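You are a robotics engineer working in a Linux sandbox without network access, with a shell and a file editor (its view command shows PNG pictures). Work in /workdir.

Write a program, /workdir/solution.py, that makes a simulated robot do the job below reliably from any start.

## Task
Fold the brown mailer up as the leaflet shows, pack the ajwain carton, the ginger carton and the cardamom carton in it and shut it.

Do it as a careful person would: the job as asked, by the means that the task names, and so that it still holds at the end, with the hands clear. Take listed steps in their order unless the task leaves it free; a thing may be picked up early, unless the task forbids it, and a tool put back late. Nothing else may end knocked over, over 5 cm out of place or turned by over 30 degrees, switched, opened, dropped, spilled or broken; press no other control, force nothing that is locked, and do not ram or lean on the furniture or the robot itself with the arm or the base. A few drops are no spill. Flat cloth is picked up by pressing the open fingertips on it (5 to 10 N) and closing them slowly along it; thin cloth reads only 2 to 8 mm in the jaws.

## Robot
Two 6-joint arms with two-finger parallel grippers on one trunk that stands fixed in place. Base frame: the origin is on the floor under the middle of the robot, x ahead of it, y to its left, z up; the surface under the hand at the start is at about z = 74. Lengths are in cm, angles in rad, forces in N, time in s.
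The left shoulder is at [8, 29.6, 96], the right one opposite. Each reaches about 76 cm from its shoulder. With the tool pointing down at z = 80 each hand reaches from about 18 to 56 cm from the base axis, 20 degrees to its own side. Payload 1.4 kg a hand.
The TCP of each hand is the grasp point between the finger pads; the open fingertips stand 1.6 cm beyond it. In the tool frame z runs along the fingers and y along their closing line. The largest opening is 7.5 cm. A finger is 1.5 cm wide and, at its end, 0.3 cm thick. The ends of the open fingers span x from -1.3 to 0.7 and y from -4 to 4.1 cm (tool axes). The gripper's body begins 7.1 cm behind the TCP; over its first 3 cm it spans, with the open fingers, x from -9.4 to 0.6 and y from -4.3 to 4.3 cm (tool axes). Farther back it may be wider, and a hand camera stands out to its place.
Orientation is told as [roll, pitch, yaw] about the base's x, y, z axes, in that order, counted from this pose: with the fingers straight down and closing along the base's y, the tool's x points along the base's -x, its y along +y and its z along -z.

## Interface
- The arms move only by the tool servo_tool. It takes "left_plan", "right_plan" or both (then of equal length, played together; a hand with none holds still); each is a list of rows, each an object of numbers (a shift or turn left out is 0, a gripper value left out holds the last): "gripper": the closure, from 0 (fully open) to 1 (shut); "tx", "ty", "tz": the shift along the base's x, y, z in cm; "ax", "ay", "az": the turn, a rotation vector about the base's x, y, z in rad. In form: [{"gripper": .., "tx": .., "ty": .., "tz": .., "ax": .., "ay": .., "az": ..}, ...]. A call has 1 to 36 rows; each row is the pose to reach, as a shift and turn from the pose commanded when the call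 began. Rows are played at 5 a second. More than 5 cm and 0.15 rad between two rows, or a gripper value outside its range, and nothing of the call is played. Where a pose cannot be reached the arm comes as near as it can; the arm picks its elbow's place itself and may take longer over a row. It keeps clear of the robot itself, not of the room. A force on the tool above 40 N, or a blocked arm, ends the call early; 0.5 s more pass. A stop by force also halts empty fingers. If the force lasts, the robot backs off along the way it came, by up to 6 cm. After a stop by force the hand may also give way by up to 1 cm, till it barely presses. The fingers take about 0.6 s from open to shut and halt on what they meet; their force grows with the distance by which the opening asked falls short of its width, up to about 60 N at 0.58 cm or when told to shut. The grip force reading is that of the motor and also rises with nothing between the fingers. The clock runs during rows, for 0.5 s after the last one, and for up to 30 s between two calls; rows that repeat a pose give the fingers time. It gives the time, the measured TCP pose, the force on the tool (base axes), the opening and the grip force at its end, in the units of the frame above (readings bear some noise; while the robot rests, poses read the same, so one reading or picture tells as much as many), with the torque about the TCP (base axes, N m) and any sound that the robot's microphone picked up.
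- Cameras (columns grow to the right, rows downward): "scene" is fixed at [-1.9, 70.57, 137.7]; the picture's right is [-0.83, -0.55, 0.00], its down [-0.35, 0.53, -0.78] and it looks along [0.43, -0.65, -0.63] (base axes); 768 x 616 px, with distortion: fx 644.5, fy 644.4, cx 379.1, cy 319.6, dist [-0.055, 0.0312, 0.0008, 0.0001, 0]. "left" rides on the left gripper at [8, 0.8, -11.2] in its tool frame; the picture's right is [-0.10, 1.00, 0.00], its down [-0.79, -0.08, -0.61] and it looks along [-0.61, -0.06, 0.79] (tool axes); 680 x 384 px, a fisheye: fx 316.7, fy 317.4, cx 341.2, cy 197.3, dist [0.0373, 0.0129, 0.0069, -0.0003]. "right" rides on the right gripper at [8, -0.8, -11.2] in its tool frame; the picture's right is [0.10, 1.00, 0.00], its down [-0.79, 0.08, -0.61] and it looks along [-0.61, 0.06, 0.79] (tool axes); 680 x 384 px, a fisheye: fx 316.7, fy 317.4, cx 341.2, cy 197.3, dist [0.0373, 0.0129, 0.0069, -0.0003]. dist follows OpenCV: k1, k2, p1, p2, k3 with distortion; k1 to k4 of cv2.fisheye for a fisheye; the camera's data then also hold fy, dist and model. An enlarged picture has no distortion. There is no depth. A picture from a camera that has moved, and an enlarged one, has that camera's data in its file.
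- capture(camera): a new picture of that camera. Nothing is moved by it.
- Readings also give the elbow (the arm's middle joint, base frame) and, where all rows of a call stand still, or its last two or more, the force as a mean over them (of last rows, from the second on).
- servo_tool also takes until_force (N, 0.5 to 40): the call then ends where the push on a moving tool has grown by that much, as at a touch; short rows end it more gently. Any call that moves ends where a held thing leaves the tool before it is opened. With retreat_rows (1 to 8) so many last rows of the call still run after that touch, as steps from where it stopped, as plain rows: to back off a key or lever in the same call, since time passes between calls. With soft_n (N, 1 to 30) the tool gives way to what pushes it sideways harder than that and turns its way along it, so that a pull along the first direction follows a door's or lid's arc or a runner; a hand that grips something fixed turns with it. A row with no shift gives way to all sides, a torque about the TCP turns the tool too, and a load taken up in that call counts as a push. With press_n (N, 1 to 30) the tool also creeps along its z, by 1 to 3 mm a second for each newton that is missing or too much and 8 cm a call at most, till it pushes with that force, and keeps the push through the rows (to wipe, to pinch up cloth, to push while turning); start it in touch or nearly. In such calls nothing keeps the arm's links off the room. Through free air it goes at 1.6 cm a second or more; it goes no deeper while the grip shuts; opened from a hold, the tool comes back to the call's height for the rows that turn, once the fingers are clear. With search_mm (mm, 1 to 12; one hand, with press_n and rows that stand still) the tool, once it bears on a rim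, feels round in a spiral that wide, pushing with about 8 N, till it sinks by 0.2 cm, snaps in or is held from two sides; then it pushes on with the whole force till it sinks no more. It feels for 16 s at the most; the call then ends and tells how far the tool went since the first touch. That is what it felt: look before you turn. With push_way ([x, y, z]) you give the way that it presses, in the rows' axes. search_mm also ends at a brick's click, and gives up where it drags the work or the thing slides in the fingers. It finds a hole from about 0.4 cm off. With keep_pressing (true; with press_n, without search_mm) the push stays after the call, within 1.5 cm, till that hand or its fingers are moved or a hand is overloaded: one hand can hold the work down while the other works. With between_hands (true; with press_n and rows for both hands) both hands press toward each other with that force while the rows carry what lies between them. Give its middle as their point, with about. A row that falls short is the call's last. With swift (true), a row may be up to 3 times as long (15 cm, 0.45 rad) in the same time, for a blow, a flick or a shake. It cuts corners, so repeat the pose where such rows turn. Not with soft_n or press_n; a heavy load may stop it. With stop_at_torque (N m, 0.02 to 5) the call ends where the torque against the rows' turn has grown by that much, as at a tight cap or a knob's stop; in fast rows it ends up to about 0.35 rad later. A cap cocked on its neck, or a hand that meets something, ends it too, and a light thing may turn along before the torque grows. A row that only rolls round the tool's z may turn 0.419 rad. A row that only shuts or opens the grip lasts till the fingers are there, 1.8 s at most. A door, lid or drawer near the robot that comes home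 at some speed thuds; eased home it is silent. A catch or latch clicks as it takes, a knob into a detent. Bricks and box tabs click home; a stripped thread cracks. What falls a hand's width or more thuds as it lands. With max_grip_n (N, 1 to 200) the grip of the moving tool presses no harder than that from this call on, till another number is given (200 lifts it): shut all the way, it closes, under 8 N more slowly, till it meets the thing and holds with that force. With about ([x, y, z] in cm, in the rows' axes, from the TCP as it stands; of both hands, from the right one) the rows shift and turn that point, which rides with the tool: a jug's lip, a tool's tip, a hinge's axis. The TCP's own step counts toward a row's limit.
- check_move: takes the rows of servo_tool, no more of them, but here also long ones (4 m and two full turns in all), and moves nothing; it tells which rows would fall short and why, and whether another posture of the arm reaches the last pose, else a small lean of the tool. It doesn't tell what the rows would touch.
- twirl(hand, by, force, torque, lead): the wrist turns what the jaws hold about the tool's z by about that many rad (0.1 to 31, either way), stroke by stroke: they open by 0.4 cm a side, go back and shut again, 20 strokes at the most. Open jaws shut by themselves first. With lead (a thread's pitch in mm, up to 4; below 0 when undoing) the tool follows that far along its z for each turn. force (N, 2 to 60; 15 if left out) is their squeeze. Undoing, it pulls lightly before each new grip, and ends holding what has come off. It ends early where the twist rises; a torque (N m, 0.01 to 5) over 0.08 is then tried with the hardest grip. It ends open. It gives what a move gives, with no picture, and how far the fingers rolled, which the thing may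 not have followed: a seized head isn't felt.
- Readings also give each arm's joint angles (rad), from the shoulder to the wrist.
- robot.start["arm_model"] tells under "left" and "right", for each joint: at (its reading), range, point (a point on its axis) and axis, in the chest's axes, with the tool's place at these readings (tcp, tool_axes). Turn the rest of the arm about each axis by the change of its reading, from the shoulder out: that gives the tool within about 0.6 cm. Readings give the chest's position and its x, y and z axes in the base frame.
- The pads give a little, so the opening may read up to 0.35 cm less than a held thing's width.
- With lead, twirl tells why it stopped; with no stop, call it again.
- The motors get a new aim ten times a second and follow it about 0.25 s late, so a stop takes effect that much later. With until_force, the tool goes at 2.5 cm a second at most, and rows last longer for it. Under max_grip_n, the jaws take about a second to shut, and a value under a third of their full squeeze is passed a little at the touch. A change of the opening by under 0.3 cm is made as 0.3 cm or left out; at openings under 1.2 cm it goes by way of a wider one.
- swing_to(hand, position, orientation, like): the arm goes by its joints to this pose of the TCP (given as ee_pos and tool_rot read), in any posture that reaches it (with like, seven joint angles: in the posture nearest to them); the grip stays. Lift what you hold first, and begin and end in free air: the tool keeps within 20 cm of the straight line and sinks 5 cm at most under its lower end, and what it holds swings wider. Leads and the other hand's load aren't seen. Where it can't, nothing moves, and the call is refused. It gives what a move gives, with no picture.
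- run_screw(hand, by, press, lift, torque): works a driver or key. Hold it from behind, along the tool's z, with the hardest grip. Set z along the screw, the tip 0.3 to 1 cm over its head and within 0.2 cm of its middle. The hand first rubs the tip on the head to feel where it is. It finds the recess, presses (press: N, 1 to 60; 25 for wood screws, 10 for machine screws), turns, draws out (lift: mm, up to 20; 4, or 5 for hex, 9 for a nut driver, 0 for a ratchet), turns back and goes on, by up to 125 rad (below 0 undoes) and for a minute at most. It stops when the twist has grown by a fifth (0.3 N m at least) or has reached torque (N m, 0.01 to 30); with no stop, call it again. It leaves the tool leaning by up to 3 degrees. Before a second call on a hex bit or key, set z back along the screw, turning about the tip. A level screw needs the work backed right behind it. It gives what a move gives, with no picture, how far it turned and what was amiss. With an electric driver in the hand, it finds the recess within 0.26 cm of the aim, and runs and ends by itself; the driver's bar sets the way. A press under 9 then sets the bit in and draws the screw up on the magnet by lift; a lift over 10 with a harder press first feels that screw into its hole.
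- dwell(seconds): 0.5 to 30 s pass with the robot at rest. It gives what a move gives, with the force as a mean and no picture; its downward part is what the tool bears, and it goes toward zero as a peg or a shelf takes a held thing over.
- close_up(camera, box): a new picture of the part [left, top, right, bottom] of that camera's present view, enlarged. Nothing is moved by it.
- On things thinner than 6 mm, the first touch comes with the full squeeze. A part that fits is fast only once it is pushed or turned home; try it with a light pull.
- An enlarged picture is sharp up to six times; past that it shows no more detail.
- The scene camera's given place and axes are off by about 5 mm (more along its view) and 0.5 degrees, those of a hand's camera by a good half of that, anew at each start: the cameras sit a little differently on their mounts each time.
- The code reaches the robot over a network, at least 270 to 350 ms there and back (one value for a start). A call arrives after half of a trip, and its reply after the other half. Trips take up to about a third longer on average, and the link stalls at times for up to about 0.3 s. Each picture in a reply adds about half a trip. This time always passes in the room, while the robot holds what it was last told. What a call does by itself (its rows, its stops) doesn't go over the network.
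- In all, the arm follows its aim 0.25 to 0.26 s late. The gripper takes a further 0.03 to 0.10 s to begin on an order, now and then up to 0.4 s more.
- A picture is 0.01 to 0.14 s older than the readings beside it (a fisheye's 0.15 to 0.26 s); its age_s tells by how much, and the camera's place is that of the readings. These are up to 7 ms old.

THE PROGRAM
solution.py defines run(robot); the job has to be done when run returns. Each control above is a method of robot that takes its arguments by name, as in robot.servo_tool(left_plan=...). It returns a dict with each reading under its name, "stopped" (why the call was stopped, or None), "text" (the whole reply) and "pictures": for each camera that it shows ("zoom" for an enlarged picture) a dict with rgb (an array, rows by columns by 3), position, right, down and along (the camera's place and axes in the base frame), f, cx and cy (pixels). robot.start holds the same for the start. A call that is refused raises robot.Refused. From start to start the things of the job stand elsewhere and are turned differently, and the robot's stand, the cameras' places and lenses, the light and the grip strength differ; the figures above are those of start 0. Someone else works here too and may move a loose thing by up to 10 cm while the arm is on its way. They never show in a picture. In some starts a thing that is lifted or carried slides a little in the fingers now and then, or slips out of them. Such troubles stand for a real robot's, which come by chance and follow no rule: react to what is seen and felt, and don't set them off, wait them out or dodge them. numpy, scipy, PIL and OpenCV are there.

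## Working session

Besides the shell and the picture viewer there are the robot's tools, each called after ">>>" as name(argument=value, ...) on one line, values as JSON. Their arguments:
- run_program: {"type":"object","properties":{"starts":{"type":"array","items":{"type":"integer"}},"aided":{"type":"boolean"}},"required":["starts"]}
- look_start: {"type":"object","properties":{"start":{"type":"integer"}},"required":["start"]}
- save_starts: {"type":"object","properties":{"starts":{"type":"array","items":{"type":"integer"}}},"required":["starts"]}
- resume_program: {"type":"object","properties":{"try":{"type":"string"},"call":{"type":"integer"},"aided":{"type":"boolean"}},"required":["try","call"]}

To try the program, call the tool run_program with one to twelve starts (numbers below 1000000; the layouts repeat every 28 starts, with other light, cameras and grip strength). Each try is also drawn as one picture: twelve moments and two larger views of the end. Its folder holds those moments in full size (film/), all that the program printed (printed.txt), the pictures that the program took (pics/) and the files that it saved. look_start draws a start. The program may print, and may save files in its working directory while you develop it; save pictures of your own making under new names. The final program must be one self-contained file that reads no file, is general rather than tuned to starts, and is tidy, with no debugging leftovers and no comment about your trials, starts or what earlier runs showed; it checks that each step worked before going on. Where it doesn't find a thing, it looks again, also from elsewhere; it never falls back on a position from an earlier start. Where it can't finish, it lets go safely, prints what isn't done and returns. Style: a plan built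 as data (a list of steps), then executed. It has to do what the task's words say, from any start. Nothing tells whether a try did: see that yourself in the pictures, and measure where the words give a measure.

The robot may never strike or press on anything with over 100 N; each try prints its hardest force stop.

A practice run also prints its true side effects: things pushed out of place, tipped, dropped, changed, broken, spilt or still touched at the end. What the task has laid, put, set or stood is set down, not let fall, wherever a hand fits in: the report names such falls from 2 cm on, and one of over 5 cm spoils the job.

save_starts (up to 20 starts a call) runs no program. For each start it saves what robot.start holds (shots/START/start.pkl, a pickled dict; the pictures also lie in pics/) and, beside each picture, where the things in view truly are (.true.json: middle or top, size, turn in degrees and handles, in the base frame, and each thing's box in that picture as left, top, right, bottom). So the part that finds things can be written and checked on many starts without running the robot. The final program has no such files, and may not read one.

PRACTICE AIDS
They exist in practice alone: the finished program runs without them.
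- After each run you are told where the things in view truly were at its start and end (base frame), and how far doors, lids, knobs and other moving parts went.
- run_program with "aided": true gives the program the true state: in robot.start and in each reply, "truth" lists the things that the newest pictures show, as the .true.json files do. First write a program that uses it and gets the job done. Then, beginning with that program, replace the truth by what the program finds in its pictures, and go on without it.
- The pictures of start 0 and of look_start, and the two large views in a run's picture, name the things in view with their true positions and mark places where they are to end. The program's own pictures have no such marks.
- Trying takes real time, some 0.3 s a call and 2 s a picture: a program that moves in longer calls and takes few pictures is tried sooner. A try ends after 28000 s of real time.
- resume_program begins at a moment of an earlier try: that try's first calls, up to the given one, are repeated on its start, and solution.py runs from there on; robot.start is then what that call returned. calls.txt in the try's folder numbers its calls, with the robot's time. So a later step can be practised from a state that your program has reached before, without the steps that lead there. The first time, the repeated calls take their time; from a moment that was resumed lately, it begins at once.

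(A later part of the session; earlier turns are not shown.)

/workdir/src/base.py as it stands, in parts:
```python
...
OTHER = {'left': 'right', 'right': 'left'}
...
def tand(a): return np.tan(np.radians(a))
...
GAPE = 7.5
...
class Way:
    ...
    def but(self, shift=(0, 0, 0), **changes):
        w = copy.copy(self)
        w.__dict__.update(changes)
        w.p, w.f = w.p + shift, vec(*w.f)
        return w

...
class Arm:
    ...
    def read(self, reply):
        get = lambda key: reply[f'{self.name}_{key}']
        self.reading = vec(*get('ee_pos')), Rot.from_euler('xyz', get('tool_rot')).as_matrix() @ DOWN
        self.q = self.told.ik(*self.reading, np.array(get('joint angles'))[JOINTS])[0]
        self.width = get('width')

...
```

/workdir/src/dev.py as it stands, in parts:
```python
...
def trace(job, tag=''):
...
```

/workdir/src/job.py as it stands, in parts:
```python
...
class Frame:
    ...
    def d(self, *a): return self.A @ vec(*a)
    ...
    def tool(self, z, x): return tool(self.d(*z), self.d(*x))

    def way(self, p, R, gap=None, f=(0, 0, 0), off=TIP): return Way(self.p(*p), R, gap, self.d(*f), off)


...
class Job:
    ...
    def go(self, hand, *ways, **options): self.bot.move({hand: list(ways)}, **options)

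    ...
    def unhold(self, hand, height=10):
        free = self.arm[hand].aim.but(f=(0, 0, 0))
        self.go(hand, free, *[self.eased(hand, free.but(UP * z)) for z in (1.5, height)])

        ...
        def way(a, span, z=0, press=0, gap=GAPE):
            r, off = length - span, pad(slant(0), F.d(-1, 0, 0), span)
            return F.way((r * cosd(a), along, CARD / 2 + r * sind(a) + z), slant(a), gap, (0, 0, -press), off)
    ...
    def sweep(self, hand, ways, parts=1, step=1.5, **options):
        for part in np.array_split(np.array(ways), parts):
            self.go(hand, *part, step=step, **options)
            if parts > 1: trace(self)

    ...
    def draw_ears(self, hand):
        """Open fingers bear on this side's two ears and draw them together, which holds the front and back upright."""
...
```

```bash
cd /workdir; cat src/job.py src/plan.py src/exp.py src/dev.py; cat mk.py last.sh
```

```text
# ---- The job ----
class Frame:
    """Axes to work in; they may be a mirror image, so that one motion serves both sides."""
    def __init__(self, origin, *axes):
        self.origin, self.A = origin, np.column_stack(axes)

    def p(self, *a): return self.origin + self.A @ vec(*a)
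    def d(self, *a): return self.A @ vec(*a)
    def of(self, p): return (p - self.origin) @ self.A
    def tool(self, z, x): return tool(self.d(*z), self.d(*x))

    def way(self, p, R, gap=None, f=(0, 0, 0), off=TIP): return Way(self.p(*p), R, gap, self.d(*f), off)


def crease(box, name, toward=(-1, 0, 0)):
    """The frame of a crease: out along the unfolded panel, along the crease, and the way the panel folds."""
    parent, at, way, _ = PANELS[name]
    R = box.panels()[0][NAMES.index(parent)]
    out = R @ vec(*way, 0)
    along = np.cross(R[:, 2], out)
    return Frame(box.point(parent, *at), out, along * np.sign(along @ toward), R[:, 2])


def stance(hand, inward=0, forward=0, yaw=0):
    """Fingers down, then pointing inward and forward by these angles; yaw swings the camera to the hand's own side."""
    s = SIDE[hand]
    return tool((tand(forward), -s * tand(inward), -1), (-cosd(yaw), s * sind(yaw), 0))


def pad(R, side, gap, x=0.0):
    """The end of the pad that lies toward side, in the tool frame."""
    return TIP + (x, np.sign(R[:, 1] @ side) * gap / 2, 0)


# Tool poses for the survey: ahead of and beside the blank, height, and the stance.
SURVEY = [(-4, 24, 22, 0, 0, 0), (-4, 14, 20, 10, 0, 70), (4, 20, 13, 0, -10, 100), (0, 0, 12, 25, -8, 85),
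          (6, 16, 10, 35, 0, 25), (-7, 14, 9, 50, 20, 10), (-6, 3, 14, 0, 15, 0), (-2, 8, 16, 15, 20, -30)]


HOME = (40, 0)


class Job:
    def __init__(self, robot):
        self.bot = Bot(robot)
        self.arm = self.bot.arm
        self.box = None

    # -- moving about --
    def go(self, hand, *ways, **options): self.bot.move({hand: list(ways)}, **options)

    def rest(self, hand): return Way((34, 36 * SIDE[hand], TABLE + 22), stance(hand, yaw=30), GAPE)

    def park(self, *hands): self.bot.move({h: [self.rest(h)] for h in hands})

    def eased(self, hand, way):
        """The waypoint, with the tool leaning away from the shoulder as far as the arm needs to reach it."""
        axis = unit(np.cross(way.p - (6, 30 * SIDE[hand], 0), UP))
        for lean in range(0, 50, 4):
            leaning = way.but(R=turn(axis * np.radians(lean)) @ way.R)
            if self.arm[hand].reaches(leaning): return leaning
        return way

    def settle(self, hand, way, within=0.15, rounds=3):
        """Brings the tool to the waypoint, making up for what the readings say it falls short."""
        arm, extra = self.arm[hand], np.zeros(3)
        for _ in range(rounds):
            miss = way.p - arm.tip()
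            if norm(miss) < within: break
            extra += 0.8 * miss
            self.go(hand, way.but(extra), hold=1)

    # -- finding the blank, and each arm's true kinematics --
    def survey(self):
        start = self.bot.robot.start['pictures']
        first = [View(start['scene'])] + [View(start[h], self.arm[h]) for h in HANDS]
        box, score = spot_blank(first)
        if score < 0.5: raise Trouble('the blank is not in view')
        box = fit(first[:1], box, dict(x=3, y=3, yaw=6), reaches=(24, 12, 6, 3))[0]
        middle, views = box.point('base', 0, 4), []
        for hand in HANDS:
            s, arm = SIDE[hand], self.arm[hand]
            self.park(*HANDS)
            for ahead, beside, height, *angles in SURVEY:
                p = np.clip(middle[0] + ahead, 32, 48), s * np.clip(s * middle[1] + beside, -2, 32), TABLE + height
                way = Way(p, stance(hand, *angles), GAPE)
                if arm.reaches(way):
                    self.go(hand, way, hold=1)
                    views.append(self.bot.photo(hand))
        self.park(*HANDS)
        self.box = self.calibrate(views, box)
        self.views = views

    def calibrate(self, views, box):
        seen = []
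        for v in views:
            _, (shift,), (edges,), solution = fit([v], box, {}, play=(2.0, 0.08), reaches=(40, 30, 20, 12, 8, 4, 3))
            scale = np.repeat((2.0, 0.08), 3)
            spread = np.linalg.inv(solution.jac.T @ solution.jac) * np.outer(scale, scale) + np.diag(np.repeat((0.08, 0.003), 3) ** 2)
            share = edges.found.sum() / max(1, len(edges.found))
            log('view', v.hand, edges.found.sum(), round(share, 2), np.round(shift[:3], 1), np.round(np.degrees(shift[3:]), 1))
            if edges.found.sum() > 60: seen.append((v, v.moved(shift), np.linalg.cholesky(np.linalg.inv(spread)).T))
        prior = np.r_[.02, .02, .02, .06, .03, .04, 1.2, .5, .3, .006, .015, .005, .3, .3, .3, .005, .005, .005]
        scale = np.r_[1.0, 1.0, 0.8, prior, prior]

        def misses(y):
            x = y * scale
            Q, out = spin(x[2]), []
            part = dict(zip(HANDS, x[3:].reshape(2, -1)))
            chain = {h: self.arm[h].told.adjusted(part[h]) for h in HANDS}
            for v, fitted, weight in seen:
                at, axes = v.placed(chain[v.hand].fk(v.q), part[v.hand][12:])
                at = Q.T @ (at - box.origin - (*x[:2], 0)) + box.origin
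                m = weight @ np.r_[at - fitted.at, rotvec((axes @ Q).T @ fitted.axes)]
                out.append(m / (1 + (m @ m) / 30) ** 0.25)
            return np.r_[np.concatenate(out), y]
        solution = least_squares(misses, np.zeros(len(scale)), max_nfev=30)
        x = solution.x * scale
        log('calib', np.round(norm(solution.fun[:-len(scale)].reshape(-1, 6), axis=1), 1))
        for h, part in zip(HANDS, x[3:].reshape(2, -1)):
            arm = self.arm[h]
            arm.true, arm.mount = arm.told.adjusted(part), part[12:]
            p, R = arm.true.fk(arm.goal)
            arm.aim = Way(p + R @ TIP, R, arm.aim.gap)
            log(h, np.round(np.degrees(part[:6]), 1), np.round(part[6:9], 1), np.round(part[12:15], 2))
        return box.changed(dict(x=x[0], y=x[1], yaw=x[2]))

    # -- sliding the blank --
    def drag(self, goal, spots, posture):
        """Two fingertips press on the card at their spots, and take the box to the goal."""
        by = {k: goal[k] - self.box[k] for k in ('x', 'y', 'yaw')}
        stages = [self.box.changed({k: d * t for k, d in by.items()}) for t in np.linspace(0, 1, 9)]
        paths = {}
        for h, spot in spots.items():
            P = np.array([b.point('base', *spot, CARD + 0.1) for b in stages])
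            heading = np.gradient(P, axis=0)
            pull = 5.5 * heading / (norm(heading, axis=1)[:, None] + 0.02) - 10 * UP
            paths[h] = [Way(p, posture(h, p, b), 0, f) for p, b, f in zip(P, stages, pull)]
        self.bot.move({h: [p[0].but(UP * z, f=(0, 0, 0)) for z in (10, 2)] for h, p in paths.items()})
        self.bot.move({h: [p[0].but(f=(0, 0, 0)), p[0].but(f=-10 * UP)] + p for h, p in paths.items()}, step=1.5, hold=2)
        trace(self, 'slid')
        self.bot.move({h: [p[-1].but(UP * z, f=(0, 0, -f), p=self.arm[h].tip()) for z, f in ((0, 6), (0.5, 0), (10, 0))]
                       for h, p in paths.items()})
        self.box = goal

    def place(self, x, y, yaw):
        """Slides the flat blank to this pose, with a hand on either side of its middle."""
        for _ in range(5):
            by = np.clip(1.1 * wrap(yaw - self.box['yaw']), -68, 68)
            if norm(self.box.origin[:2] - (x, y)) < 1.5 and abs(by) < 6: return
            goal = self.box.changed(dict(yaw=by))
            goal = goal.changed(dict(zip('xy', vec(x, y, 0) + spin(yaw) @ vec(0, 3, 0) - goal.point('base', 0, 3))))
            spots = {h: (0, 3) + (spin(-self.box['yaw'] - by / 2) @ vec(0, 12 * SIDE[h], 0))[:2] for h in HANDS}
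            self.drag(goal, spots, lambda h, p, b: stance(h, 12, np.interp(p[0], (44, 60), (0, 26)), 55))
            self.look()
        raise Trouble('the blank does not slide to its place')

    def lay_across(self):
        side = 1 if cosd(self.box['yaw']) < 0 else -1
        self.place(41, 7 * side, -90 - 70 * side)

    def hands(self):
        """The hand on the front wall's side, and the hand on the lid's."""
        return HANDS if cosd(self.box['yaw']) < 0 else HANDS[::-1]

    def turn_to_face(self):
        """Takes the box by its front wall and turns it till that wall faces the robot."""
        other, hand = self.hands()
        s = SIDE[hand]

        def grip(box, gap, r=5.0):
            u = s * spin(box['yaw'])[:, 0]
            return Way(box.point('base', -5 * s, -5.65, r), tool(0.3 * u - UP, -u), gap)
        by = dict(x=HOME[0] - self.box['x'], y=HOME[1] - self.box['y'], yaw=wrap(-90 - self.box['yaw']))
        stages = [self.box.changed({k: d * t for k, d in by.items()}) for t in np.linspace(0, 1, 9)]
        self.park(other)
        self.go(hand, self.eased(hand, grip(self.box, 6, 10)), grip(self.box, 6))
        self.go(hand, grip(self.box, 0), hold=4, max_grip_n=30)
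        trace(self, 'gripped')
        self.go(hand, *[grip(b, 0) for b in stages], step=2, hold=1)
        trace(self, 'turned')
        self.box = stages[-1]
        self.go(hand, grip(self.box, 5), hold=2, max_grip_n=200)
        self.go(hand, grip(self.box, 5, 10))
        self.look()

    # -- folding --
    def hold(self, hand, p, R, via=()):
        """Shut fingers press the base down at p."""
        way = Way(p + UP * 0.25, R, 0)
        way = self.eased(hand, way)
        self.go(hand, *[self.eased(hand, w) for w in (*via, way.but(UP * 10), way.but(UP * 2))])
        self.go(hand, way, way.but(f=-22 * UP), step=1.0)

    def unhold(self, hand, height=10):
        free = self.arm[hand].aim.but(f=(0, 0, 0))
        self.go(hand, free, *[self.eased(hand, free.but(UP * z)) for z in (1.5, height)])

    def prise(self, hand, F, length, along, angle=36):
        """Starts a flat flap: one finger presses at its crease, the other squeezes its edge, and the hand rolls it up."""
        arm = self.arm[hand]
        slant = lambda a: F.tool((sind(a - 2.3), 0, -cosd(a - 2.3)), (0, 1, 0))

        def way(a, span, z=0, press=0, gap=GAPE):
            r, off = length - span, pad(slant(0), F.d(-1, 0, 0), span)
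            return F.way((r * cosd(a), along, CARD / 2 + r * sind(a) + z), slant(a), gap, (0, 0, -press), off)
        span = GAPE - 1.3
        self.go(hand, way(0, span, 10), way(0, span, 1.5), hold=1)
        self.go(hand, way(0, span), way(0, span, 0, 20), step=1.0)
        self.go(hand, way(0, span, 0, 20, 5), hold=5, max_grip_n=14)
        trace(self, f'pinched {arm.width}')
        span = arm.width
        self.go(hand, *[way(a, span, 0, 20, 5) for a in np.linspace(0, angle, 9)], hold=10)
        trace(self, 'prised')
        self.go(hand, *[way(a, span, 0, 20, 5) for a in (angle - 10, angle - 18)])
        self.go(hand, way(angle - 18, span, 0, 20), hold=2, max_grip_n=200)
        self.go(hand, way(angle - 18, span), way(angle - 18, span, 1.5).but(F.d(0.8, 0, 0)), way(0, span, 10))

    def arc(self, F, along, knots, R, gap=0, behind=0.3):
        """Waypoints for a fingertip behind a panel. Each knot: the panel's angle, the radius, the push on its face,
        and the push toward its crease."""
        ways = []
        for one, two in zip(knots, knots[1:]):
            for a, r, face, inward in np.linspace(one, two, 2 + int(abs(two[0] - one[0]) / 8))[bool(ways):]:
                Q = turn(vec(0, -np.radians(a), 0))
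                ways.append(F.way(Q @ vec(r, along, -behind), R(a), gap, Q @ vec(-inward, 0, face)))
        return ways

    def slip_under(self, hand, F, length, along, R):
        """Shut fingers slide along the table, under the raised edge of a flap."""
        way = lambda r, z, f=(0, 0, 0): F.way((length + r, along, z), R, 0, f)
        self.go(hand, way(3, 9), way(1.6, 1.2))
        self.go(hand, way(1.3, 0.15, (0, 0, -2)), way(-1, 0.15, (-3, 0, -1)), step=0.7)
        trace(self, 'under')

    def sweep(self, hand, ways, parts=1, step=1.5, **options):
        for part in np.array_split(np.array(ways), parts):
            self.go(hand, *part, step=step, **options)
            if parts > 1: trace(self)

    def wait(self, seconds): self.bot.reply = self.bot.robot.dwell(seconds=seconds)

    def start_front(self):
        hand, holder = self.hands()
        F = crease(self.box, 'front')
        self.hold(holder, F.p(-10.5, 3, 0), F.tool((tand(48), 0, -1), (0, 1, 0)))
        self.prise(hand, F, 7.25, 4)
        self.unhold(holder)

    def start_tuck(self):
        holder, hand = self.hands()
        F = crease(self.box, 'tuck')
        self.go(hand, F.way((0, 3, 10), F.tool((0, 0, -1), (0, 1, 0)), GAPE))
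        B = crease(self.box, 'back')
        self.hold(holder, B.p(-6.5, -2, 0), B.tool((tand(54), 0, -1), (0, 1, 0)))
        self.prise(hand, F, 6.59, 2)

    def overfold(self, hand, F, along, R, angle):
        """A fingertip behind a wall takes it on, past upright, holds it there till the crease has set, and lets it back."""
        arc = lambda *knots: self.arc(F, along, knots, lambda a: R)
        far = (angle, 6.1, np.interp(angle, (128, 144, 160), (3.5, 12, 19)), 0)
        ways = arc((70, 6, 3.5, 0), (128, 6.1, 3.5, 0), far)
        self.sweep(hand, ways)
        trace(self, 'over')
        way = ways[-1]
        for _ in range(3):
            r, _, z = F.of(self.arm[hand].tip())
            short = angle - 3 - atand(z, r)
            if abs(short) < 1.5: break
            way = way.but(f=way.f * (1 + np.clip(0.5 * short / norm(way.f), -0.3, 0.3)))
            self.go(hand, way, hold=2)
            trace(self, f'short {short:.1f}')
        self.wait(12)
        self.sweep(hand, arc(far, (128, 6.1, 3.5, 0), (100, 6, 0.5, 0), (60, 6, 0, 0)))
        self.go(hand, F.way((12, along + 1, 8), R))

    def raise_back(self):
        holder, hand = self.hands()
        F = crease(self.box, 'back')
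        R = F.tool((-1, -0.5, -0.78), (0, 1, 0))
        arc = lambda *knots: self.arc(F, 2, knots, lambda a: R)
        self.slip_under(hand, F, 24.85, 2, R)
        self.sweep(hand, arc((1.5, 23.7, 0, 2), (12, 23.5, 0.7, 0), (40, 23.1, 1, 0), (115, 23.1, 1, 0), (50, 23.1, 0, 0)), step=3.5)
        self.sweep(hand, arc((50, 23.1, 0, 0), (45, 6, 0, 0), (70, 6, 3.5, 0)), step=2.5)
        self.overfold(hand, F, 2, R, 153)
        self.unhold(holder, 4)

    def raise_front(self):
        hand, holder = self.hands()
        F = crease(self.box, 'front')
        R, upright = F.tool((-1, -0.15, -0.7), (0, 1, 0)), F.tool((0, 0, -1), (0, 1, 0))
        self.go(hand, F.way((10, 3, 8), R))
        self.hold(holder, F.p(-8.2, -3, 0), upright, [F.way(p, upright) for p in ((-25, 17, 20), (-5, 17, 20), (-5.5, 4, 13))])
        trace(self, 'holds')
        self.slip_under(hand, F, 7.25, 3, R)
        self.sweep(hand, self.arc(F, 3, [(6, 6.2, 1, 3), (25, 6.1, 4.5, 3), (50, 6, 3.5, 0), (70, 6, 3.5, 0)], lambda a: R))
        self.overfold(hand, F, 3, R, 153)
        self.unhold(holder)
        self.look()

    def side(self, hand):
        """The box's axes as seen from this hand's side: outward, toward the lid, and up."""
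        R = spin(self.box['yaw'])
        return Frame(self.box.origin, -SIDE[hand] * R[:, 0], R[:, 1], UP)

    def steady(self, hand):
        """This hand reaches in between the walls and holds the base down."""
        S = self.side(hand)
        R = S.tool((0, 0.3, -1), (0, -1, 0))
        if self.arm[hand].aim.f[2] > -10: self.hold(hand, S.p(5.3, -0.7, CARD / 2), R, [S.way((13, -4, 13), R, 0)])

    def fold_ears(self, hand):
        S, holder = self.side(hand), OTHER[hand]
        R = S.tool((-1, 0, -1.15), (0, -0.1, 1))
        outside = lambda v, z=6: S.way((19, v, z), R, 0)
        if self.arm[hand].aim.f[2] < -10: self.unhold(hand)
        self.go(hand, outside(-6, 14))
        self.steady(holder)
        for wall in ('front', 'back'):
            F = crease(self.box, f'{hand} {wall} ear', UP)
            arc = lambda *knots: [w.but(UP * (TABLE + 2.1 - w.p[2])) for w in self.arc(F, 5.65 + 2, knots, lambda a: R, behind=0.55)]
            begin = (self.box[f'{hand} {wall} ear'] - 28, 4.6, 0, 0)
            start = arc(begin, (0, 4.2, 0, 0))[0]
            self.go(hand, start.but(S.d(7, 0, 1)), start)
            self.sweep(hand, arc(begin, (begin[0] + 24, 4.3, 0, 0), (15, 4.3, 1.7, 0), (90, 4.4, 1.7, 0), (150, 4.3, 1.7, 0)), 3)
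            self.wait(4)
            self.sweep(hand, arc((150, 4.3, 1.7, 0), (120, 4.4, 0, 0), (60, 4.6, 0, 0)))
            self.go(hand, outside(0, 5))
            trace(self, wall)
            self.look()
        self.go(hand, outside(-3, 14))

    def draw_ears(self, hand):
        """Open fingers bear on this side's two ears and draw them together, which holds the front and back upright."""
        S = self.side(hand)
        R = S.tool((-1, 0, -1), (0, -0.05, 1))
        way = lambda z, gap, press=0: S.way((8, 0, z), R, gap, (0, 0, -press))
        self.unhold(hand)
        self.go(hand, way(12, 0).but(S.d(4, -4, 0)), way(10, GAPE), way(8.3, GAPE), hold=1)
        self.go(hand, way(7.9, GAPE, 7), hold=1)
        trace(self, 'on ears')
        self.go(hand, *[way(z, gap, 7) for z, gap in zip((7.8, 7.7, 7.5, 7.2, 6.9, 6.6, 6.3), np.linspace(6.6, 1.3, 7))], way(6.3, 1.3, 10), hold=2)
        trace(self, 'drawn')
        peek(self, hand)

    def start_side(self, hand):
        S = self.side(hand)
        if self.arm[hand].aim.f[2] < -10: self.unhold(hand)
        self.go(hand, S.way((21, -3, 13), S.tool((0, 0, -1), (0, -1, 0)), GAPE))
        self.steady(OTHER[hand])
        self.prise(hand, crease(self.box, f'{hand} inner'), 7.15, 3)

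    def roll_side(self, hand):
        S, F, v = self.side(hand), crease(self.box, f'{hand} outer'), 2.8
        self.unhold(OTHER[hand]); self.steady(OTHER[hand])
        R = lambda tilt, lean=40: S.tool((-sind(tilt), tand(lean), -cosd(tilt)), (0, -1, 0))
        self.slip_under(hand, F, 15.1, -v, R(55, 17))
        self.sweep(hand, self.arc(F, -v, [(2, 14.1, 0, 2), (14, 14, 1, 0), (40, 13.8, 1, 0), (100, 13.6, 1, 0)],
                                  lambda a: R(55, np.interp(a, (15, 70), (17, 40)))), step=2.5)
        trace(self, 'up')
        ways = []
        for angle, r, tilt, gap in ((115, 5.9, 50, 1), (140, 5.7, 28, 6.5), (165, 5.5, 15, 7.5), (190, 5.5, 10, 7.2),
                                    (215, 5.5, 5, 5.6), (238, 5.6, 0, 4), (255, 5.7, 0, 2.6)):
            Q = turn(vec(0, -np.radians(angle), 0))
            p = vec(9.5, v, 7.9) + Q @ vec(r, 0, -0.5)
            ways.append(S.way(p, R(tilt), gap, Q @ vec(0, 0, 2.4 * (angle < 200)), pad(R(tilt), S.d(-1, 0, 0), gap)))
        self.sweep(hand, ways[:5])
        trace(self, 'caged')
        self.draw_ears(OTHER[hand])
        for w in ways[5:]: self.sweep(hand, [w]); trace(self)
        grip = S.way((9.5, v, 2.2), R(0), 0)
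        self.go(hand, grip, hold=6, max_grip_n=8)
        trace(self, 'squeezed')
        for z, f in ((1.8, 8), (1.4, 14), (1.2, 20)):
            self.go(hand, S.way((9.5, v, z), R(0), 0, (0, 0, -f)), hold=2)
            trace(self, 'pressed')
        peek(self, hand)
        self.go(hand, grip)
        self.go(hand, grip.but(gap=4), hold=2, max_grip_n=200)
        self.go(hand, grip.but(S.d(0, -3, 8), gap=4))
        self.look()


PLAN = [('survey',), ('lay_across',), ('start_front',), ('start_tuck',), ('raise_back',), ('raise_front',), ('turn_to_face',),
        ('fold_ears', 'right'), ('fold_ears', 'left'), ('start_side', 'left'), ('roll_side', 'left')]



import builtins, pickle, base64, zlib, traceback, time
np.set_printoptions(precision=2, suppress=True, linewidth=200)
SHORT={'front wall':('F','front'),'back wall':('B','back'),'lid':('Lid','lid'),'tuck flap':('Tk','tuck')}
for _s in HANDS:
    for _n,_k,_m in (('front ear','fe','front ear'),('back ear','be','back ear'),('outer wall','o','outer'),('wall top','t','top'),('inner wall','i','inner'),('lid wing','w','wing')): SHORT[f'{_s} {_n}']=(_s[0]+_k,f'{_s} {_m}')
def log(*a):
    with open('log.txt', 'a') as f: builtins.print(*a, file=f)
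class Proxy:
    def __init__(s, r, st): s.r, s.st, s.start, s.Refused = r, st, r.start, r.Refused; s.see(r.start)
    def see(s, rep):
        for t in rep.get('truth', []): s.st['T'][t['name']] = t
        if 'time' in rep: s.st['t'] = rep['time']
        for k in rep:
            if 'sound' in k or 'hear' in k or 'micro' in k: log('   SOUND', k, rep[k])
    def __getattr__(s, n):
        def call(**k):
            s.st['n'] += 1; rep = getattr(s.r, n)(**k); s.see(rep); return rep
        return call
ST = dict(n=0, T={}, ang={}, fix=None, t=0, pos=None)
def true_box(job):
    T = ST['T']; m = T.get('brown mailer')
    if not m: return None
    b = Box(*m['centre'][:2], m['yaw'])
    for n, (_, k) in SHORT.items(): b[k] = T.get('brown mailer ' + n, {}).get('now', 0)
    if ST['fix'] is None: ST['fix'] = (b.origin, job.box.origin, job.box['yaw'] - b['yaw'])
    o0, o1, dy = ST['fix']; b['x'], b['y'], _ = o1 + spin(dy) @ (b.origin - o0); b['yaw'] += dy
    return b
def peek(job, *cams):
    for c in cams: job.bot.robot.capture(camera=c)
def trace(job, tag=''):
    o = f'  {tag}'; f = lambda a, n=1: ','.join(f'{x:.{n}f}' for x in a).replace('-0.0', '0')
    b = true_box(job) if job.box else None
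    if b:
        R = spin(job.box['yaw']); d = (b.origin - job.box.origin) @ R; dy = wrap(b['yaw'] - job.box['yaw']); m = ST['T']['brown mailer']
        pos = f" M{f(d[:2])} y{dy:.0f}" + (f" tilt{m['tilt']}" if m['tilt'] else '')
        if pos != ST['pos']: o += pos; ST['pos'] = pos
        for s, k in SHORT.values():
            if abs(b[k] - ST['ang'].get(s, 0)) > .9: o += f' {s}={b[k]:.0f}'; ST['ang'][s] = b[k]
    if job.box:
        R = spin(job.box['yaw'])
        for h, a in job.arm.items():
            key = tuple(np.round(a.tip() * 2))
            if key == ST.get(h): continue
            ST[h] = key; o += f" |{h[0]} {f((a.tip()-job.box.origin)@R)} e{f((a.tip()-a.aim.p)@R)} P{f(a.push()@R,0)}"
            if norm(a.push()) > 7 and a.aim.f[2] > -5: o += f" raw{f(-vec(*job.bot.reply[h + '_contact_force'])@R,0)}"
            if abs(a.width - a.aim.gap) > .15: o += f' w{a.width}'
    log(o)
def cheat(job, *a, **k):
    job.box = true_box(job); log('  look', {k: round(float(job.box[k]), 1) for k in ('x', 'y', 'yaw')})
if not hasattr(Job, 'look'): Job.look = cheat
def snap(job, P=None, rad=18):
    v = View(ST['scene']); P = job.box.origin + UP * 7 if P is None else P; u = v.pixel(P); s = rad * v.lens['f'] / norm(P - v.at)
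    job.bot.robot.close_up(camera='scene', box=[int(x) for x in (max(0, u[0] - s), max(0, u[1] - s * .8), min(768, u[0] + s), min(616, u[1] + s * .8))])
def run(robot):
    first = 0
    if STATE:
        job, st, first = pickle.loads(zlib.decompress(base64.b64decode(STATE)))
        ST.update(st); j = Job.__new__(Job); j.__dict__ = job['job']; job_bot = Bot.__new__(Bot); job_bot.reply = job['reply']
        job_bot.arm = j.arm = {h: revive(a) for h, a in job['arm'].items()}; job_bot.robot = Proxy(robot, ST); j.bot = job_bot
        j.__dict__.update({k: revive(v) for k, v in j.__dict__.items() if k not in ('bot', 'arm')}); job = j
    else:
        ST['scene'] = dict(robot.start['pictures']['scene'], rgb=np.zeros((2, 2, 3), 'u1')); job = Job(Proxy(robot, ST))
    for i, (name, *args) in enumerate(PLAN + [('',)]):
        if i < first: continue
        state = dict(job={k: freeze(v) for k, v in job.__dict__.items() if k not in ('bot', 'arm', 'views')}, reply={k: v for k, v in job.bot.reply.items() if k != 'pictures'}, arm={h: freeze(a) for h, a in job.arm.items()})
        pickle.dump((state, ST, i), open(f'ck{i}.pkl', 'wb'))
        if i >= STOP or not name: break
        log(f"[{i}] {name} {args or ''} call {ST['n']} t={ST['t']:.0f}")
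        try: getattr(job, name)(*args)
        except Exception as e:
            log('FAIL', repr(e) if isinstance(e, Trouble) else traceback.format_exc()[-900:]); trace(job, 'fail'); snap(job); return
        trace(job, 'end')
    snap(job)
def freeze(o):
    if type(o).__name__ == 'Box': return ('@', 'Box', dict(o))
    if type(o).__name__ in ('Arm', 'Chain', 'Way', 'Frame'): return ('@', type(o).__name__, {k: freeze(v) for k, v in o.__dict__.items()})
    if type(o) is dict: return {k: freeze(v) for k, v in o.items()}
    return o
def revive(o):
    if type(o) is tuple and len(o) == 3 and type(o[0]) is str and o[0] == '@':
        c = globals()[o[1]]
        if c is Box: b = Box(); b.update(o[2]); return b
        x = c.__new__(c); x.__dict__ = {k: revive(v) for k, v in o[2].items()}; return x
    if type(o) is dict: return {k: revive(v) for k, v in o.items()}
    return o
#!/usr/bin/env python3
"""mk.py [stop] | mk.py run step [stop] : builds the development solution.py"""
import sys,glob,base64,zlib,pickle,py_compile,os
os.chdir('/workdir'); a=sys.argv[1:]; state=None; stop=999
if len(a)>=2:
    d=sorted(glob.glob('runs/*'))[-1] if a[0]=='-' else glob.glob(f'runs/*{a[0]}*')[-1] if '_' in a[0] else glob.glob(f'runs/{int(a[0]):03d}_*')[0]
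    raw=open(f'{d}/ck{a[1]}.pkl','rb').read(); state=base64.b64encode(zlib.compress(raw)).decode()
    print('resume',os.path.basename(d),'call',pickle.loads(raw)[1]['n']); a=a[2:]
if a: stop=int(a[0])
src=''.join(open(f'src/{f}.py').read() for f in('base','model','vision','job','plan','exp','dev'))
open('solution.py','w').write(src+f'STATE={state!r}\nSTOP={stop}\n'); py_compile.compile('solution.py',doraise=True)
#!/bin/bash
# prints of the last N runs
cd /workdir; for d in $(ls -d runs/* | sort -V | tail -${1:-1}); do echo "== $d"; cat $d/log.txt $d/printed.txt 2>/dev/null | tail -${2:-200}| cut -c1-${3:-260}; cp $d/film.png tmp/film.png; done; date
```

```bash
cd /workdir; cat src/vision.py; ls runs | tail -20; ls tmp; ls
```

```text
# ---- Seeing ----
class View:
    """A picture with its camera's pose: `at` is its place, the rows of `axes` are right, down and along."""
    def __init__(self, picture, arm=None):
        self.lens = {k: picture.get(k) for k in ('f', 'fy', 'cx', 'cy', 'dist', 'model')}
        self.rgb = np.asarray(picture['rgb'])
        self.at, self.axes = vec(*picture['position']), np.array([picture[k] for k in ('right', 'down', 'along')], float)
        if arm:
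            p, R = arm.reading
            self.hand, self.q, self.seat = arm.name, arm.q, ((self.at - p) @ R, self.axes @ R)
            self.at, self.axes = self.placed(arm.pose(), arm.mount)

    def placed(self, pose, mount):
        p, R = pose
        return p + R @ (self.seat[0] + mount[:3]), self.seat[1] @ (R @ turn(mount[3:])).T

    def moved(self, x):
        v = copy.copy(self)
        v.at, v.axes = self.at + x[:3], self.axes @ turn(x[3:]).T
        return v

    def pixel(self, P):
        x, y, z = np.moveaxis((P - self.at) @ self.axes.T, -1, 0)
        c = self.lens
        if c['model'] == 'fisheye':
            r = np.hypot(x, y) + 1e-9
            t = np.arctan2(r, z)
            g = t * np.polyval([*c['dist'][3::-1], 1], t * t) / r
        else:
            z = np.maximum(z, 0.8 * np.hypot(x, y) + 1e-9)
            g = np.polyval([c['dist'][1], c['dist'][0], 1], (x * x + y * y) / z ** 2) / z
        return np.stack([x * g * c['f'] + c['cx'], y * g * (c['fy'] or c['f']) + c['cy']], -1)

    def colour(self, pixels):
        xy = np.atleast_3d(pixels).astype('f4') if pixels.ndim == 3 else pixels[None].astype('f4')
        out = cv2.remap(self.rgb, xy[..., 0], xy[..., 1], cv2.INTER_LINEAR).astype('f4')
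        return out.reshape(pixels.shape[:-1] + (3,))


def chroma(rgb):
    """Red over blue, and green over the two, in logarithms."""
    r, g, b = np.moveaxis(np.log(rgb + 4.0), -1, 0)
    return r - b, g - (r + b) / 2


def is_card(rgb):
    warm, green = chroma(rgb)
    return (warm > 0.27) & (warm < 1.0) & (green > -0.02) & (green < 0.2)


def is_table(rgb):
    warm, green = chroma(rgb)
    return (warm < -0.12) & (warm > -0.75) & (np.abs(green) < 0.12)


CELL = 0.5
GRID = np.stack(np.meshgrid(np.arange(0, 105, CELL), np.arange(-72, 72, CELL), [TABLE], indexing='ij'), -1)[:, :, 0]


def spot_blank(views):
    """The best match of the flat blank's shape with the table as seen from above: a Box, and its score."""
    seen = 0
    for v in views:
        rgb = v.colour(v.pixel(GRID))
        seen = seen + (is_card(rgb) * 1.0 - is_table(rgb)).astype('f4')
    seen, best, half = np.clip(seen, -1, 1), (-np.inf, None), 72
    for yaw in range(0, 360, 4):
        shape = np.zeros((2 * half + 1,) * 2, 'u1')
        for *_, outline in PANELS.values():
            cv2.fillPoly(shape, [np.rint((np.array(outline) @ spin(yaw)[:2, :2].T)[:, ::-1] / CELL + half).astype('i4')], 1)
        kernel = 2.0 * shape - cv2.dilate(shape, np.ones((15, 15)))
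        score = cv2.filter2D(seen, -1, kernel.astype('f4'), borderType=cv2.BORDER_CONSTANT)[:140] / np.abs(kernel).sum()
        i = np.unravel_index(score.argmax(), score.shape)
        if score[i] > best[0]: best = score[i], Box(*GRID[i][:2], wrap(yaw))
    return best[::-1]


class Outline:
    """The edges of the mailer that a view shows: points on its panels, and their normals in the picture."""
    def __init__(self, view, box):
        T = box.panels()
        R, t = T[0][RIM.panel], T[1][RIM.panel]
        to_world = lambda local: np.einsum('nij,nj->ni', R, local) + t
        eye = np.einsum('nji,nj->ni', R, view.at - t) - RIM.point
        local = RIM.point + np.outer(((eye * RIM.normal).sum(1) > 0) != (eye[:, 2] > 0), UP * CARD)
        P = to_world(local)
        at = view.pixel(P)
        along = view.pixel(to_world(local + np.cross(UP, RIM.normal) * 0.1)) - at
        normal = along[:, ::-1] * (1, -1) / (norm(along, axis=1)[:, None] + 1e-9)
        middle = RIM.point + UP * CARD / 2 - RIM.normal * 0.15
        sign = np.sign(((at - view.pixel(to_world(middle))) * normal).sum(1))[:, None]
        out = np.cross(P - view.at, np.einsum('nij,nj->ni', R, np.cross(UP, RIM.normal)))
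        out *= (np.sign((out * (P - to_world(middle))).sum(1)) / (norm(out, axis=1) + 1e-9))[:, None]
        gap = box.depth(view.at, P + out * 0.5) - norm(P - view.at, axis=1)
        shown = box.depth(view.at, P, RIM.panel) > norm(P - view.at, axis=1) - 0.1
        keep = shown & (gap > 2.0) & (at > 4).all(1) & (at < vec(*view.rgb.shape[1::-1]) - 5).all(1)
        self.view, self.panel, self.local = view, RIM.panel[keep], local[keep]
        self.at, self.normal, self.free = at[keep], (normal * sign)[keep], np.isinf(gap[keep])

    def search(self, reach):
        """Looks along each normal for the step from card to table."""
        if not len(self.at):
            self.found, self.target = np.zeros(0, bool), self.at
            return
        t = np.arange(-reach - 3, reach + 3.01, 0.5)
        rgb = self.view.colour(self.at[:, None] + self.normal[:, None] * t[:, None])
        warm, t = rgb[..., 0] - rgb[..., 2], t[6:-6]
        step = np.maximum(warm[:, 5:-7] - warm[:, 7:-5], 0) * is_card(rgb[:, :-12]) * is_table(rgb[:, 12:])
        liked = step * np.exp(-(t / reach) ** 2) * self.free[:, None]
        step = step * (np.abs(t - t[liked.argmax(1), None]) <= 1.5) + 1e-9
        self.found = liked.max(1) > 2
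        self.target = self.at + self.normal * ((step @ t) / step.sum(1))[:, None]

    def misses(self, T, shift):
        i = self.found
        P = np.einsum('nij,nj->ni', T[0][self.panel[i]], self.local[i]) + T[1][self.panel[i]]
        return ((self.view_0.moved(shift).pixel(P) - self.target[i]) * self.normal[i]).sum(1)


def fit(views, box, loose, play=(0.15, 0.005), reaches=(12, 8, 5, 3)):
    """Fits the box's values named in loose, {name: how far it may be off}, to the edges in the views.
    Each camera may give by play (cm, rad). Returns the box, the cameras' shifts, the edges and the solution."""
    names, n = list(loose), len(loose)
    scale = np.r_[list(loose.values()), np.tile(np.repeat(play, 3), len(views))]
    x = np.zeros(len(scale))
    split = lambda x: (box.changed(dict(zip(names, x[:n] * scale[:n]))), (x * scale)[n:].reshape(-1, 6))
    for reach in reaches:
        now, shifts = split(x)
        edges = [Outline(v.moved(s), now) for v, s in zip(views, shifts)]
        for e, v in zip(edges, views):
            e.view_0 = v
            e.search(reach)

        def misses(x):
            now, shifts = split(x)
            T = now.panels()
            m = np.concatenate([e.misses(T, s) for e, s in zip(edges, shifts)])
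            soft = 0.3 + reach / 6
            return np.r_[np.sign(m) * np.sqrt(np.log1p((m / soft) ** 2)), x]
        solution = least_squares(misses, x, max_nfev=8, diff_step=None)
        x = solution.x
    return *split(x), edges, solution
036_start23
037_start23
038_start23
039_start23
040_start23
041_start23
042_start23
043_start23
044_start23
045_start23
046_start23
047_start23
048_start23
049_start23
050_start23
051_start23
052_start23
053_start23
054_start23
055_start23
a.jpg
cal1.py
cal2.py
col.py
film.png
fitk.py
fr.py
g.py
geo.py
m0.jpg
m1.jpg
mont.py
mz.py
o2.py
ortho.png
ortho.py
ov.py
r.py
r1.py
t1.py
t2.py
__pycache__
exp
last.sh
mk.py
mk.sh
pics
runs
shots
solution.py
src
start0
tmp
```

```bash
cd /workdir; ./last.sh 1 60; ls runs/055_start23 runs/055_start23/pics | head -50; cat runs/054_start23/log.txt | cut -c1-220; cat runs/053_start23/log.txt | cut -c1-220
```

```text
== runs/055_start23
[10] roll_side ['left'] call 137 t=355
  under li=16 |l -23.6,2.6,0.1 e0.3,-0.2,-0.2 P2,-1,-0 |r 5.1,-0.8,0.6 e-0.2,-0.1,0.2 P0,0,-23
  up lo=87 lt=8 li=27 |l -7.6,3.0,13.7 e0.2,0.2,0.1 P1,0,-1
  caged F=72 lfe=110 lbe=98 lo=93 lt=10 li=104 |l -4.2,3.3,6.0 e0.5,0.5,0.9 P0,1,-2
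FAIL Trouble("a move fell short: ['right hand out of reach, approached as far as the arm can: row 3 (row 3: the arm would meet the other arm; short by 1.5 cm and 0.035 rad)']")
  fail |r 5.3,-0.9,0.3 e0.0,0.0,0.0 P0,0,0
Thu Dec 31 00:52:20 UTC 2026
runs/055_start23:
calls.txt
ck10.pkl
film
film.png
log.txt
pics
printed.txt
solution.py

runs/055_start23/pics:
194_zoom.json
194_zoom.png
[10] roll_side ['left'] call 137 t=355
  under lt=1 li=16 |l -23.3,2.5,0.1 e0.6,-0.3,-0.2 P-0,-1,1
  up lo=87 lt=8 li=26 |l -7.6,3.0,13.9 e0.2,0.2,0.3 P0,-1,0
  caged M0.3,1.0 y-4 lfe=105 lbe=102 lo=95 lt=15 li=59 |l -3.0,4.2,9.9 e1.7,1.4,4.7 P7,13,-19 raw8,14,-22 |r 6.2,0.2,0.5 e0.2,0.5,0.1 P-0,-0,-23
FAIL Trouble("a move fell short: ['right hand out of reach, approached as far as the arm can: row 3 (row 3: the arm would meet the other arm; short by 1.3 cm and 0.035 rad)']")
  fail M0.4,1.1 y-4 lfe=107 lbe=104 lo=96 li=58 |l -2.6,6.5,10.1 e2.1,3.7,4.9 P2,1,-9 raw3,3,-9 |r 6.3,0.1,0.3 e0.0,0.0,0.0 P0,0,0
[10] roll_side ['left'] call 131 t=345
  under li=16 |l -23.5,2.4,0.1 e0.4,-0.4,-0.2 P1,-0,0
  up lo=87 lt=8 li=27 |l -7.5,2.9,13.6 e0.2,0.1,0.0 P0,-0,-0
   lo=90 lt=12 li=110 |l -4.5,3.1,5.5 e0.2,0.3,0.3 P0,0,-1
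   lfe=92 lt=13 li=131 |l -6.0,3.3,4.0 e0.1,0.5,0.5 P1,1,-2 w3.83
STOP stopped in row 1 (left hand): the held thing left the tool; the commanded pose is now the measured one
   M0,0.1 y0 lfe=91 lt=35 li=124 |l -7.4,3.5,3.5 e0.1,0.7,0.9 P1,2,-5
  squeezed lfe=90 lt=45 li=123 |l -9.2,3.6,3.1 e0.3,0.8,0.9 P0,0,-3 w1.78
  pressed lt=47 |l -8.9,3.6,2.6 e0.6,0.8,0.8 P-0,-0,-9 w1.82
  pressed B=80 lt=49 li=122 |l -9.2,3.4,2.3 e0.3,0.6,0.9 P0,1,-18 w1.62
  pressed lt=53 |l -9.2,3.3,2.0 e0.3,0.5,0.8 P0,1,-27 w1.39
STOP stopped in row 4 (left hand): the arm was blocked; the commanded pose is now the measured one
FAIL Trouble('a move ended early: stopped in row 4 (left hand): the arm was blocked; the commanded pose is now the measured one')
  fail B=80 lt=57 li=121 |l -9.4,3.4,2.4 e0.0,0.0,0 P-0,-0,1 w1.02
```

View /workdir/start0/pics/000_scene.png

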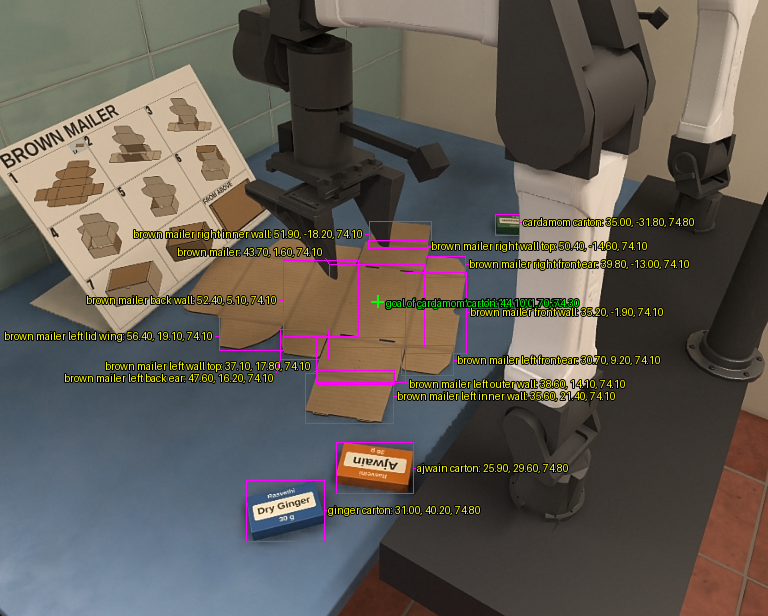

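```bash
cd /workdir; python3 - <<'E'
import re
s=open('src/job.py').read()
s=s.replace("""        self.unhold(hand)
        self.go(hand, way(12, 0).but(S.d(4, -4, 0)), way(10, GAPE), way(8.3, GAPE), hold=1)
""","""        free = self.arm[hand].aim.but(f=(0, 0, 0))
        out = lambda u, z, tilt: S.way((u, -0.7, z), S.tool((-tand(tilt), 0.3, -1), (0, -1, 0)), 0)
        self.go(hand, free, out(6, 2, 4), out(7.5, 6, 12), out(11, 11, 30))
        trace(self, 'out')
        self.go(hand, way(12, 0).but(S.d(4, -3, 0)), way(10, GAPE), way(8.3, GAPE), hold=1)
""")
open('src/job.py','w').write(s)
E
./mk.py 49 10; cat tmp/r.py
```

```text
resume 049_start23 call 137
import pickle
for f in('base','model','vision','job'): exec(open(f'src/{f}.py').read())
np.set_printoptions(precision=2,suppress=True,linewidth=170)
st=pickle.load(open('shots/23/start.pkl','rb')); A={h:Arm(h,st) for h in HANDS}
def ik(h,w):
    a=A[h]; seed = vec(np.arctan2(w.p[1] - 30 * a.side, w.p[0] - 6), 0.5, 1.4, 1.0, 1.57, 0)
    q,m=a.true.ik(w.tcp,w.R,seed,80); return q,round(m,2), a.true.links(q)[2][3]
```

>>> resume_program(try="049_start23", call=137, aided=true)

```text
start 23: the program ran to its end; ended at 380 s after 9 calls; force stops 0; side effects: mailer is still touched; mailer left side is still touched; mailer left inner is still touched; picture: runs/056_start23/film.png
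truly, at the start (base frame, cm): brown mailer middle [43.7, -6.1, 74.1], turned -81.0 degrees; ajwain carton middle [53.4, 18.2, 74.8], turned 136.0 degrees; brown mailer inside top [44.1, -6.0, 74.3], turned -81.0 degrees; ginger carton middle [44.7, 37.7, 74.8], turned 56.0 degrees; cardamom carton middle [42.5, -41.9, 74.8], turned -119.0 degrees; brown mailer left front ear middle [32.7, 4.3, 74.1], turned to -0.0 degrees (shut 90.0, open 0.0); brown mailer left inner wall middle [40.3, 15.1, 74.1], turned to 0.0 degrees (shut 90.0, open 0.0); brown mailer left wall top middle [40.9, 11.2, 74.1], turned to 0.0 degrees (shut 90.0, open 0.0); brown mailer left outer wall middle [41.6, 7.3, 74.1], turned to -0.0 degrees (shut 90.0, open 0.0); brown mailer front wall middle [34.6, -7.6, 74.1], turned to 0.0 degrees (shut 90.0, open 0.0); brown mailer right front ear middle [36.6, -19.4, 74.1], turned to -0.0 degrees (shut 90.0, open 0.0); brown mailer right outer wall middle [45.9, -19.4, 74.1], turned to -0.0 degrees (shut 90.0, open 0.0); brown mailer left back ear middle [50.8, 7.3, 74.1], turned to 0.0 degrees (shut 90.0, open 0.0); brown mailer right wall top middle [46.6, -23.3, 74.1], turned to 0.0 degrees (shut 90.0, open 0.0); brown mailer right inner wall middle [47.2, -27.2, 74.1], turned to 0.0 degrees (shut 90.0, open 0.0); brown mailer back wall middle [52.9, -4.6, 74.1], turned to -0.0 degrees (shut 90.0, open 0.0)
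truly, at the end (base frame, cm): brown mailer middle [41.0, -0.1, 74.1], turned -90.0 degrees; ajwain carton middle [49.2, 26.8, 74.8], turned 83.0 degrees; ginger carton middle [44.7, 37.7, 74.8], turned 56.0 degrees; cardamom carton middle [42.5, -41.9, 74.8], turned -119.0 degrees; brown mailer left inner wall middle [41.0, 5.9, 80.4], turned to 104.8 degrees (shut 90.0, open 0.0); brown mailer left wall top middle [40.9, 9.2, 81.8], turned to 9.3 degrees (shut 90.0, open 0.0); brown mailer left back ear middle [45.7, 9.0, 78.4], turned to 99.2 degrees (shut 90.0, open 0.0); brown mailer left outer wall middle [40.9, 9.5, 77.8], turned to 93.9 degrees (shut 90.0, open 0.0); brown mailer right front ear middle [36.7, -9.4, 78.3], turned to 94.7 degrees (shut 90.0, open 0.0); brown mailer left front ear middle [36.4, 8.4, 78.2], turned to 111.5 degrees (shut 90.0, open 0.0); brown mailer front wall middle [34.2, -0.1, 77.6], turned to 72.0 degrees (shut 90.0, open 0.0); brown mailer right back ear middle [45.9, -9.4, 78.4], turned to 93.8 degrees (shut 90.0, open 0.0); brown mailer right outer wall middle [41.1, -13.6, 74.2], turned to 0.2 degrees (shut 90.0, open 0.0); brown mailer back wall middle [48.1, 0.0, 77.5], turned to 65.8 degrees (shut 90.0, open 0.0); brown mailer left lid wing middle [51.9, 11.4, 85.7], turned to 0.1 degrees (shut 90.0, open 0.0); brown mailer lid middle [52.0, 0.0, 85.8], turned to -1.1 degrees (shut 90.0, open 0.0)
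truly, parts that move: brown mailer left front ear turns from 90 (shut) to 0 (open) degrees: -0 at the start, -0 to 111.6 on the way, 111.5 at the end; brown mailer left inner wall turns from 90 (shut) to 0 (open) degrees: 0 at the start, 0 to 104.8 on the way, 104.8 at the end; brown mailer left wall top turns from 90 (shut) to 0 (open) degrees: 0 at the start, -0.7 to 9.3 on the way, 9.3 at the end; brown mailer left outer wall turns from 90 (shut) to 0 (open) degrees: -0 at the start, -0 to 93.9 on the way, 93.9 at the end; brown mailer front wall turns from 90 (shut) to 0 (open) degrees: 0 at the start, 0 to 72 on the way, 72 at the end; brown mailer right front ear turns from 90 (shut) to 0 (open) degrees: -0 at the start, -0 to 94.7 on the way, 94.7 at the end; brown mailer right outer wall turns from 90 (shut) to 0 (open) degrees: -0 at the start, -0 to 0.2 on the way, 0.2 at the end; brown mailer left back ear turns from 90 (shut) to 0 (open) degrees: 0 at the start, 0 to 99.2 on the way, 99.2 at the end
```

```bash
cd /workdir; ./last.sh 1 60
```

```text
== runs/056_start23
[10] roll_side ['left'] call 137 t=355
  under lt=1 li=16 |l -23.3,2.5,0.1 e0.6,-0.3,-0.2 P0,-0,1 |r 5.1,-0.8,0.6 e-0.2,-0.1,0.2 P0,0,-23
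  up lo=87 lt=8 li=27 |l -7.6,3.0,13.8 e0.2,0.2,0.2 P1,0,-1
  caged F=72 lfe=112 lbe=99 lo=94 lt=9 li=105 |l -4.2,3.2,6.1 e0.5,0.4,0.9 P1,2,-3
FAIL Trouble("a move fell short: ['right hand out of reach, approached as far as the arm can: row 3 (row 3: the arm would meet the other arm; short by 1.5 cm and 0.035 rad)']")
  fail |r 5.3,-0.8,0.3 e0.0,0.0,0.0 P0,0,0
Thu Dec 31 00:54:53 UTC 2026
```

```bash
cd /workdir; python3 - <<'E'
s=open('src/job.py').read()
s=s.replace("""        self.draw_ears(OTHER[hand])
        for w in ways[5:]: self.sweep(hand, [w]); trace(self)
""","""        for w in ways[5:]: self.sweep(hand, [w]); trace(self)
        self.draw_ears(OTHER[hand])
""").replace("(215, 5.5, 5, 5.6), (238, 5.6, 0, 4), (255, 5.7, 0, 2.6)","(215, 5.5, 7, 5.6), (238, 5.6, 6, 4), (252, 5.7, 6, 2.8)")
open('src/job.py','w').write(s)
E
./mk.py 49 10
```

```text
resume 049_start23 call 137
```

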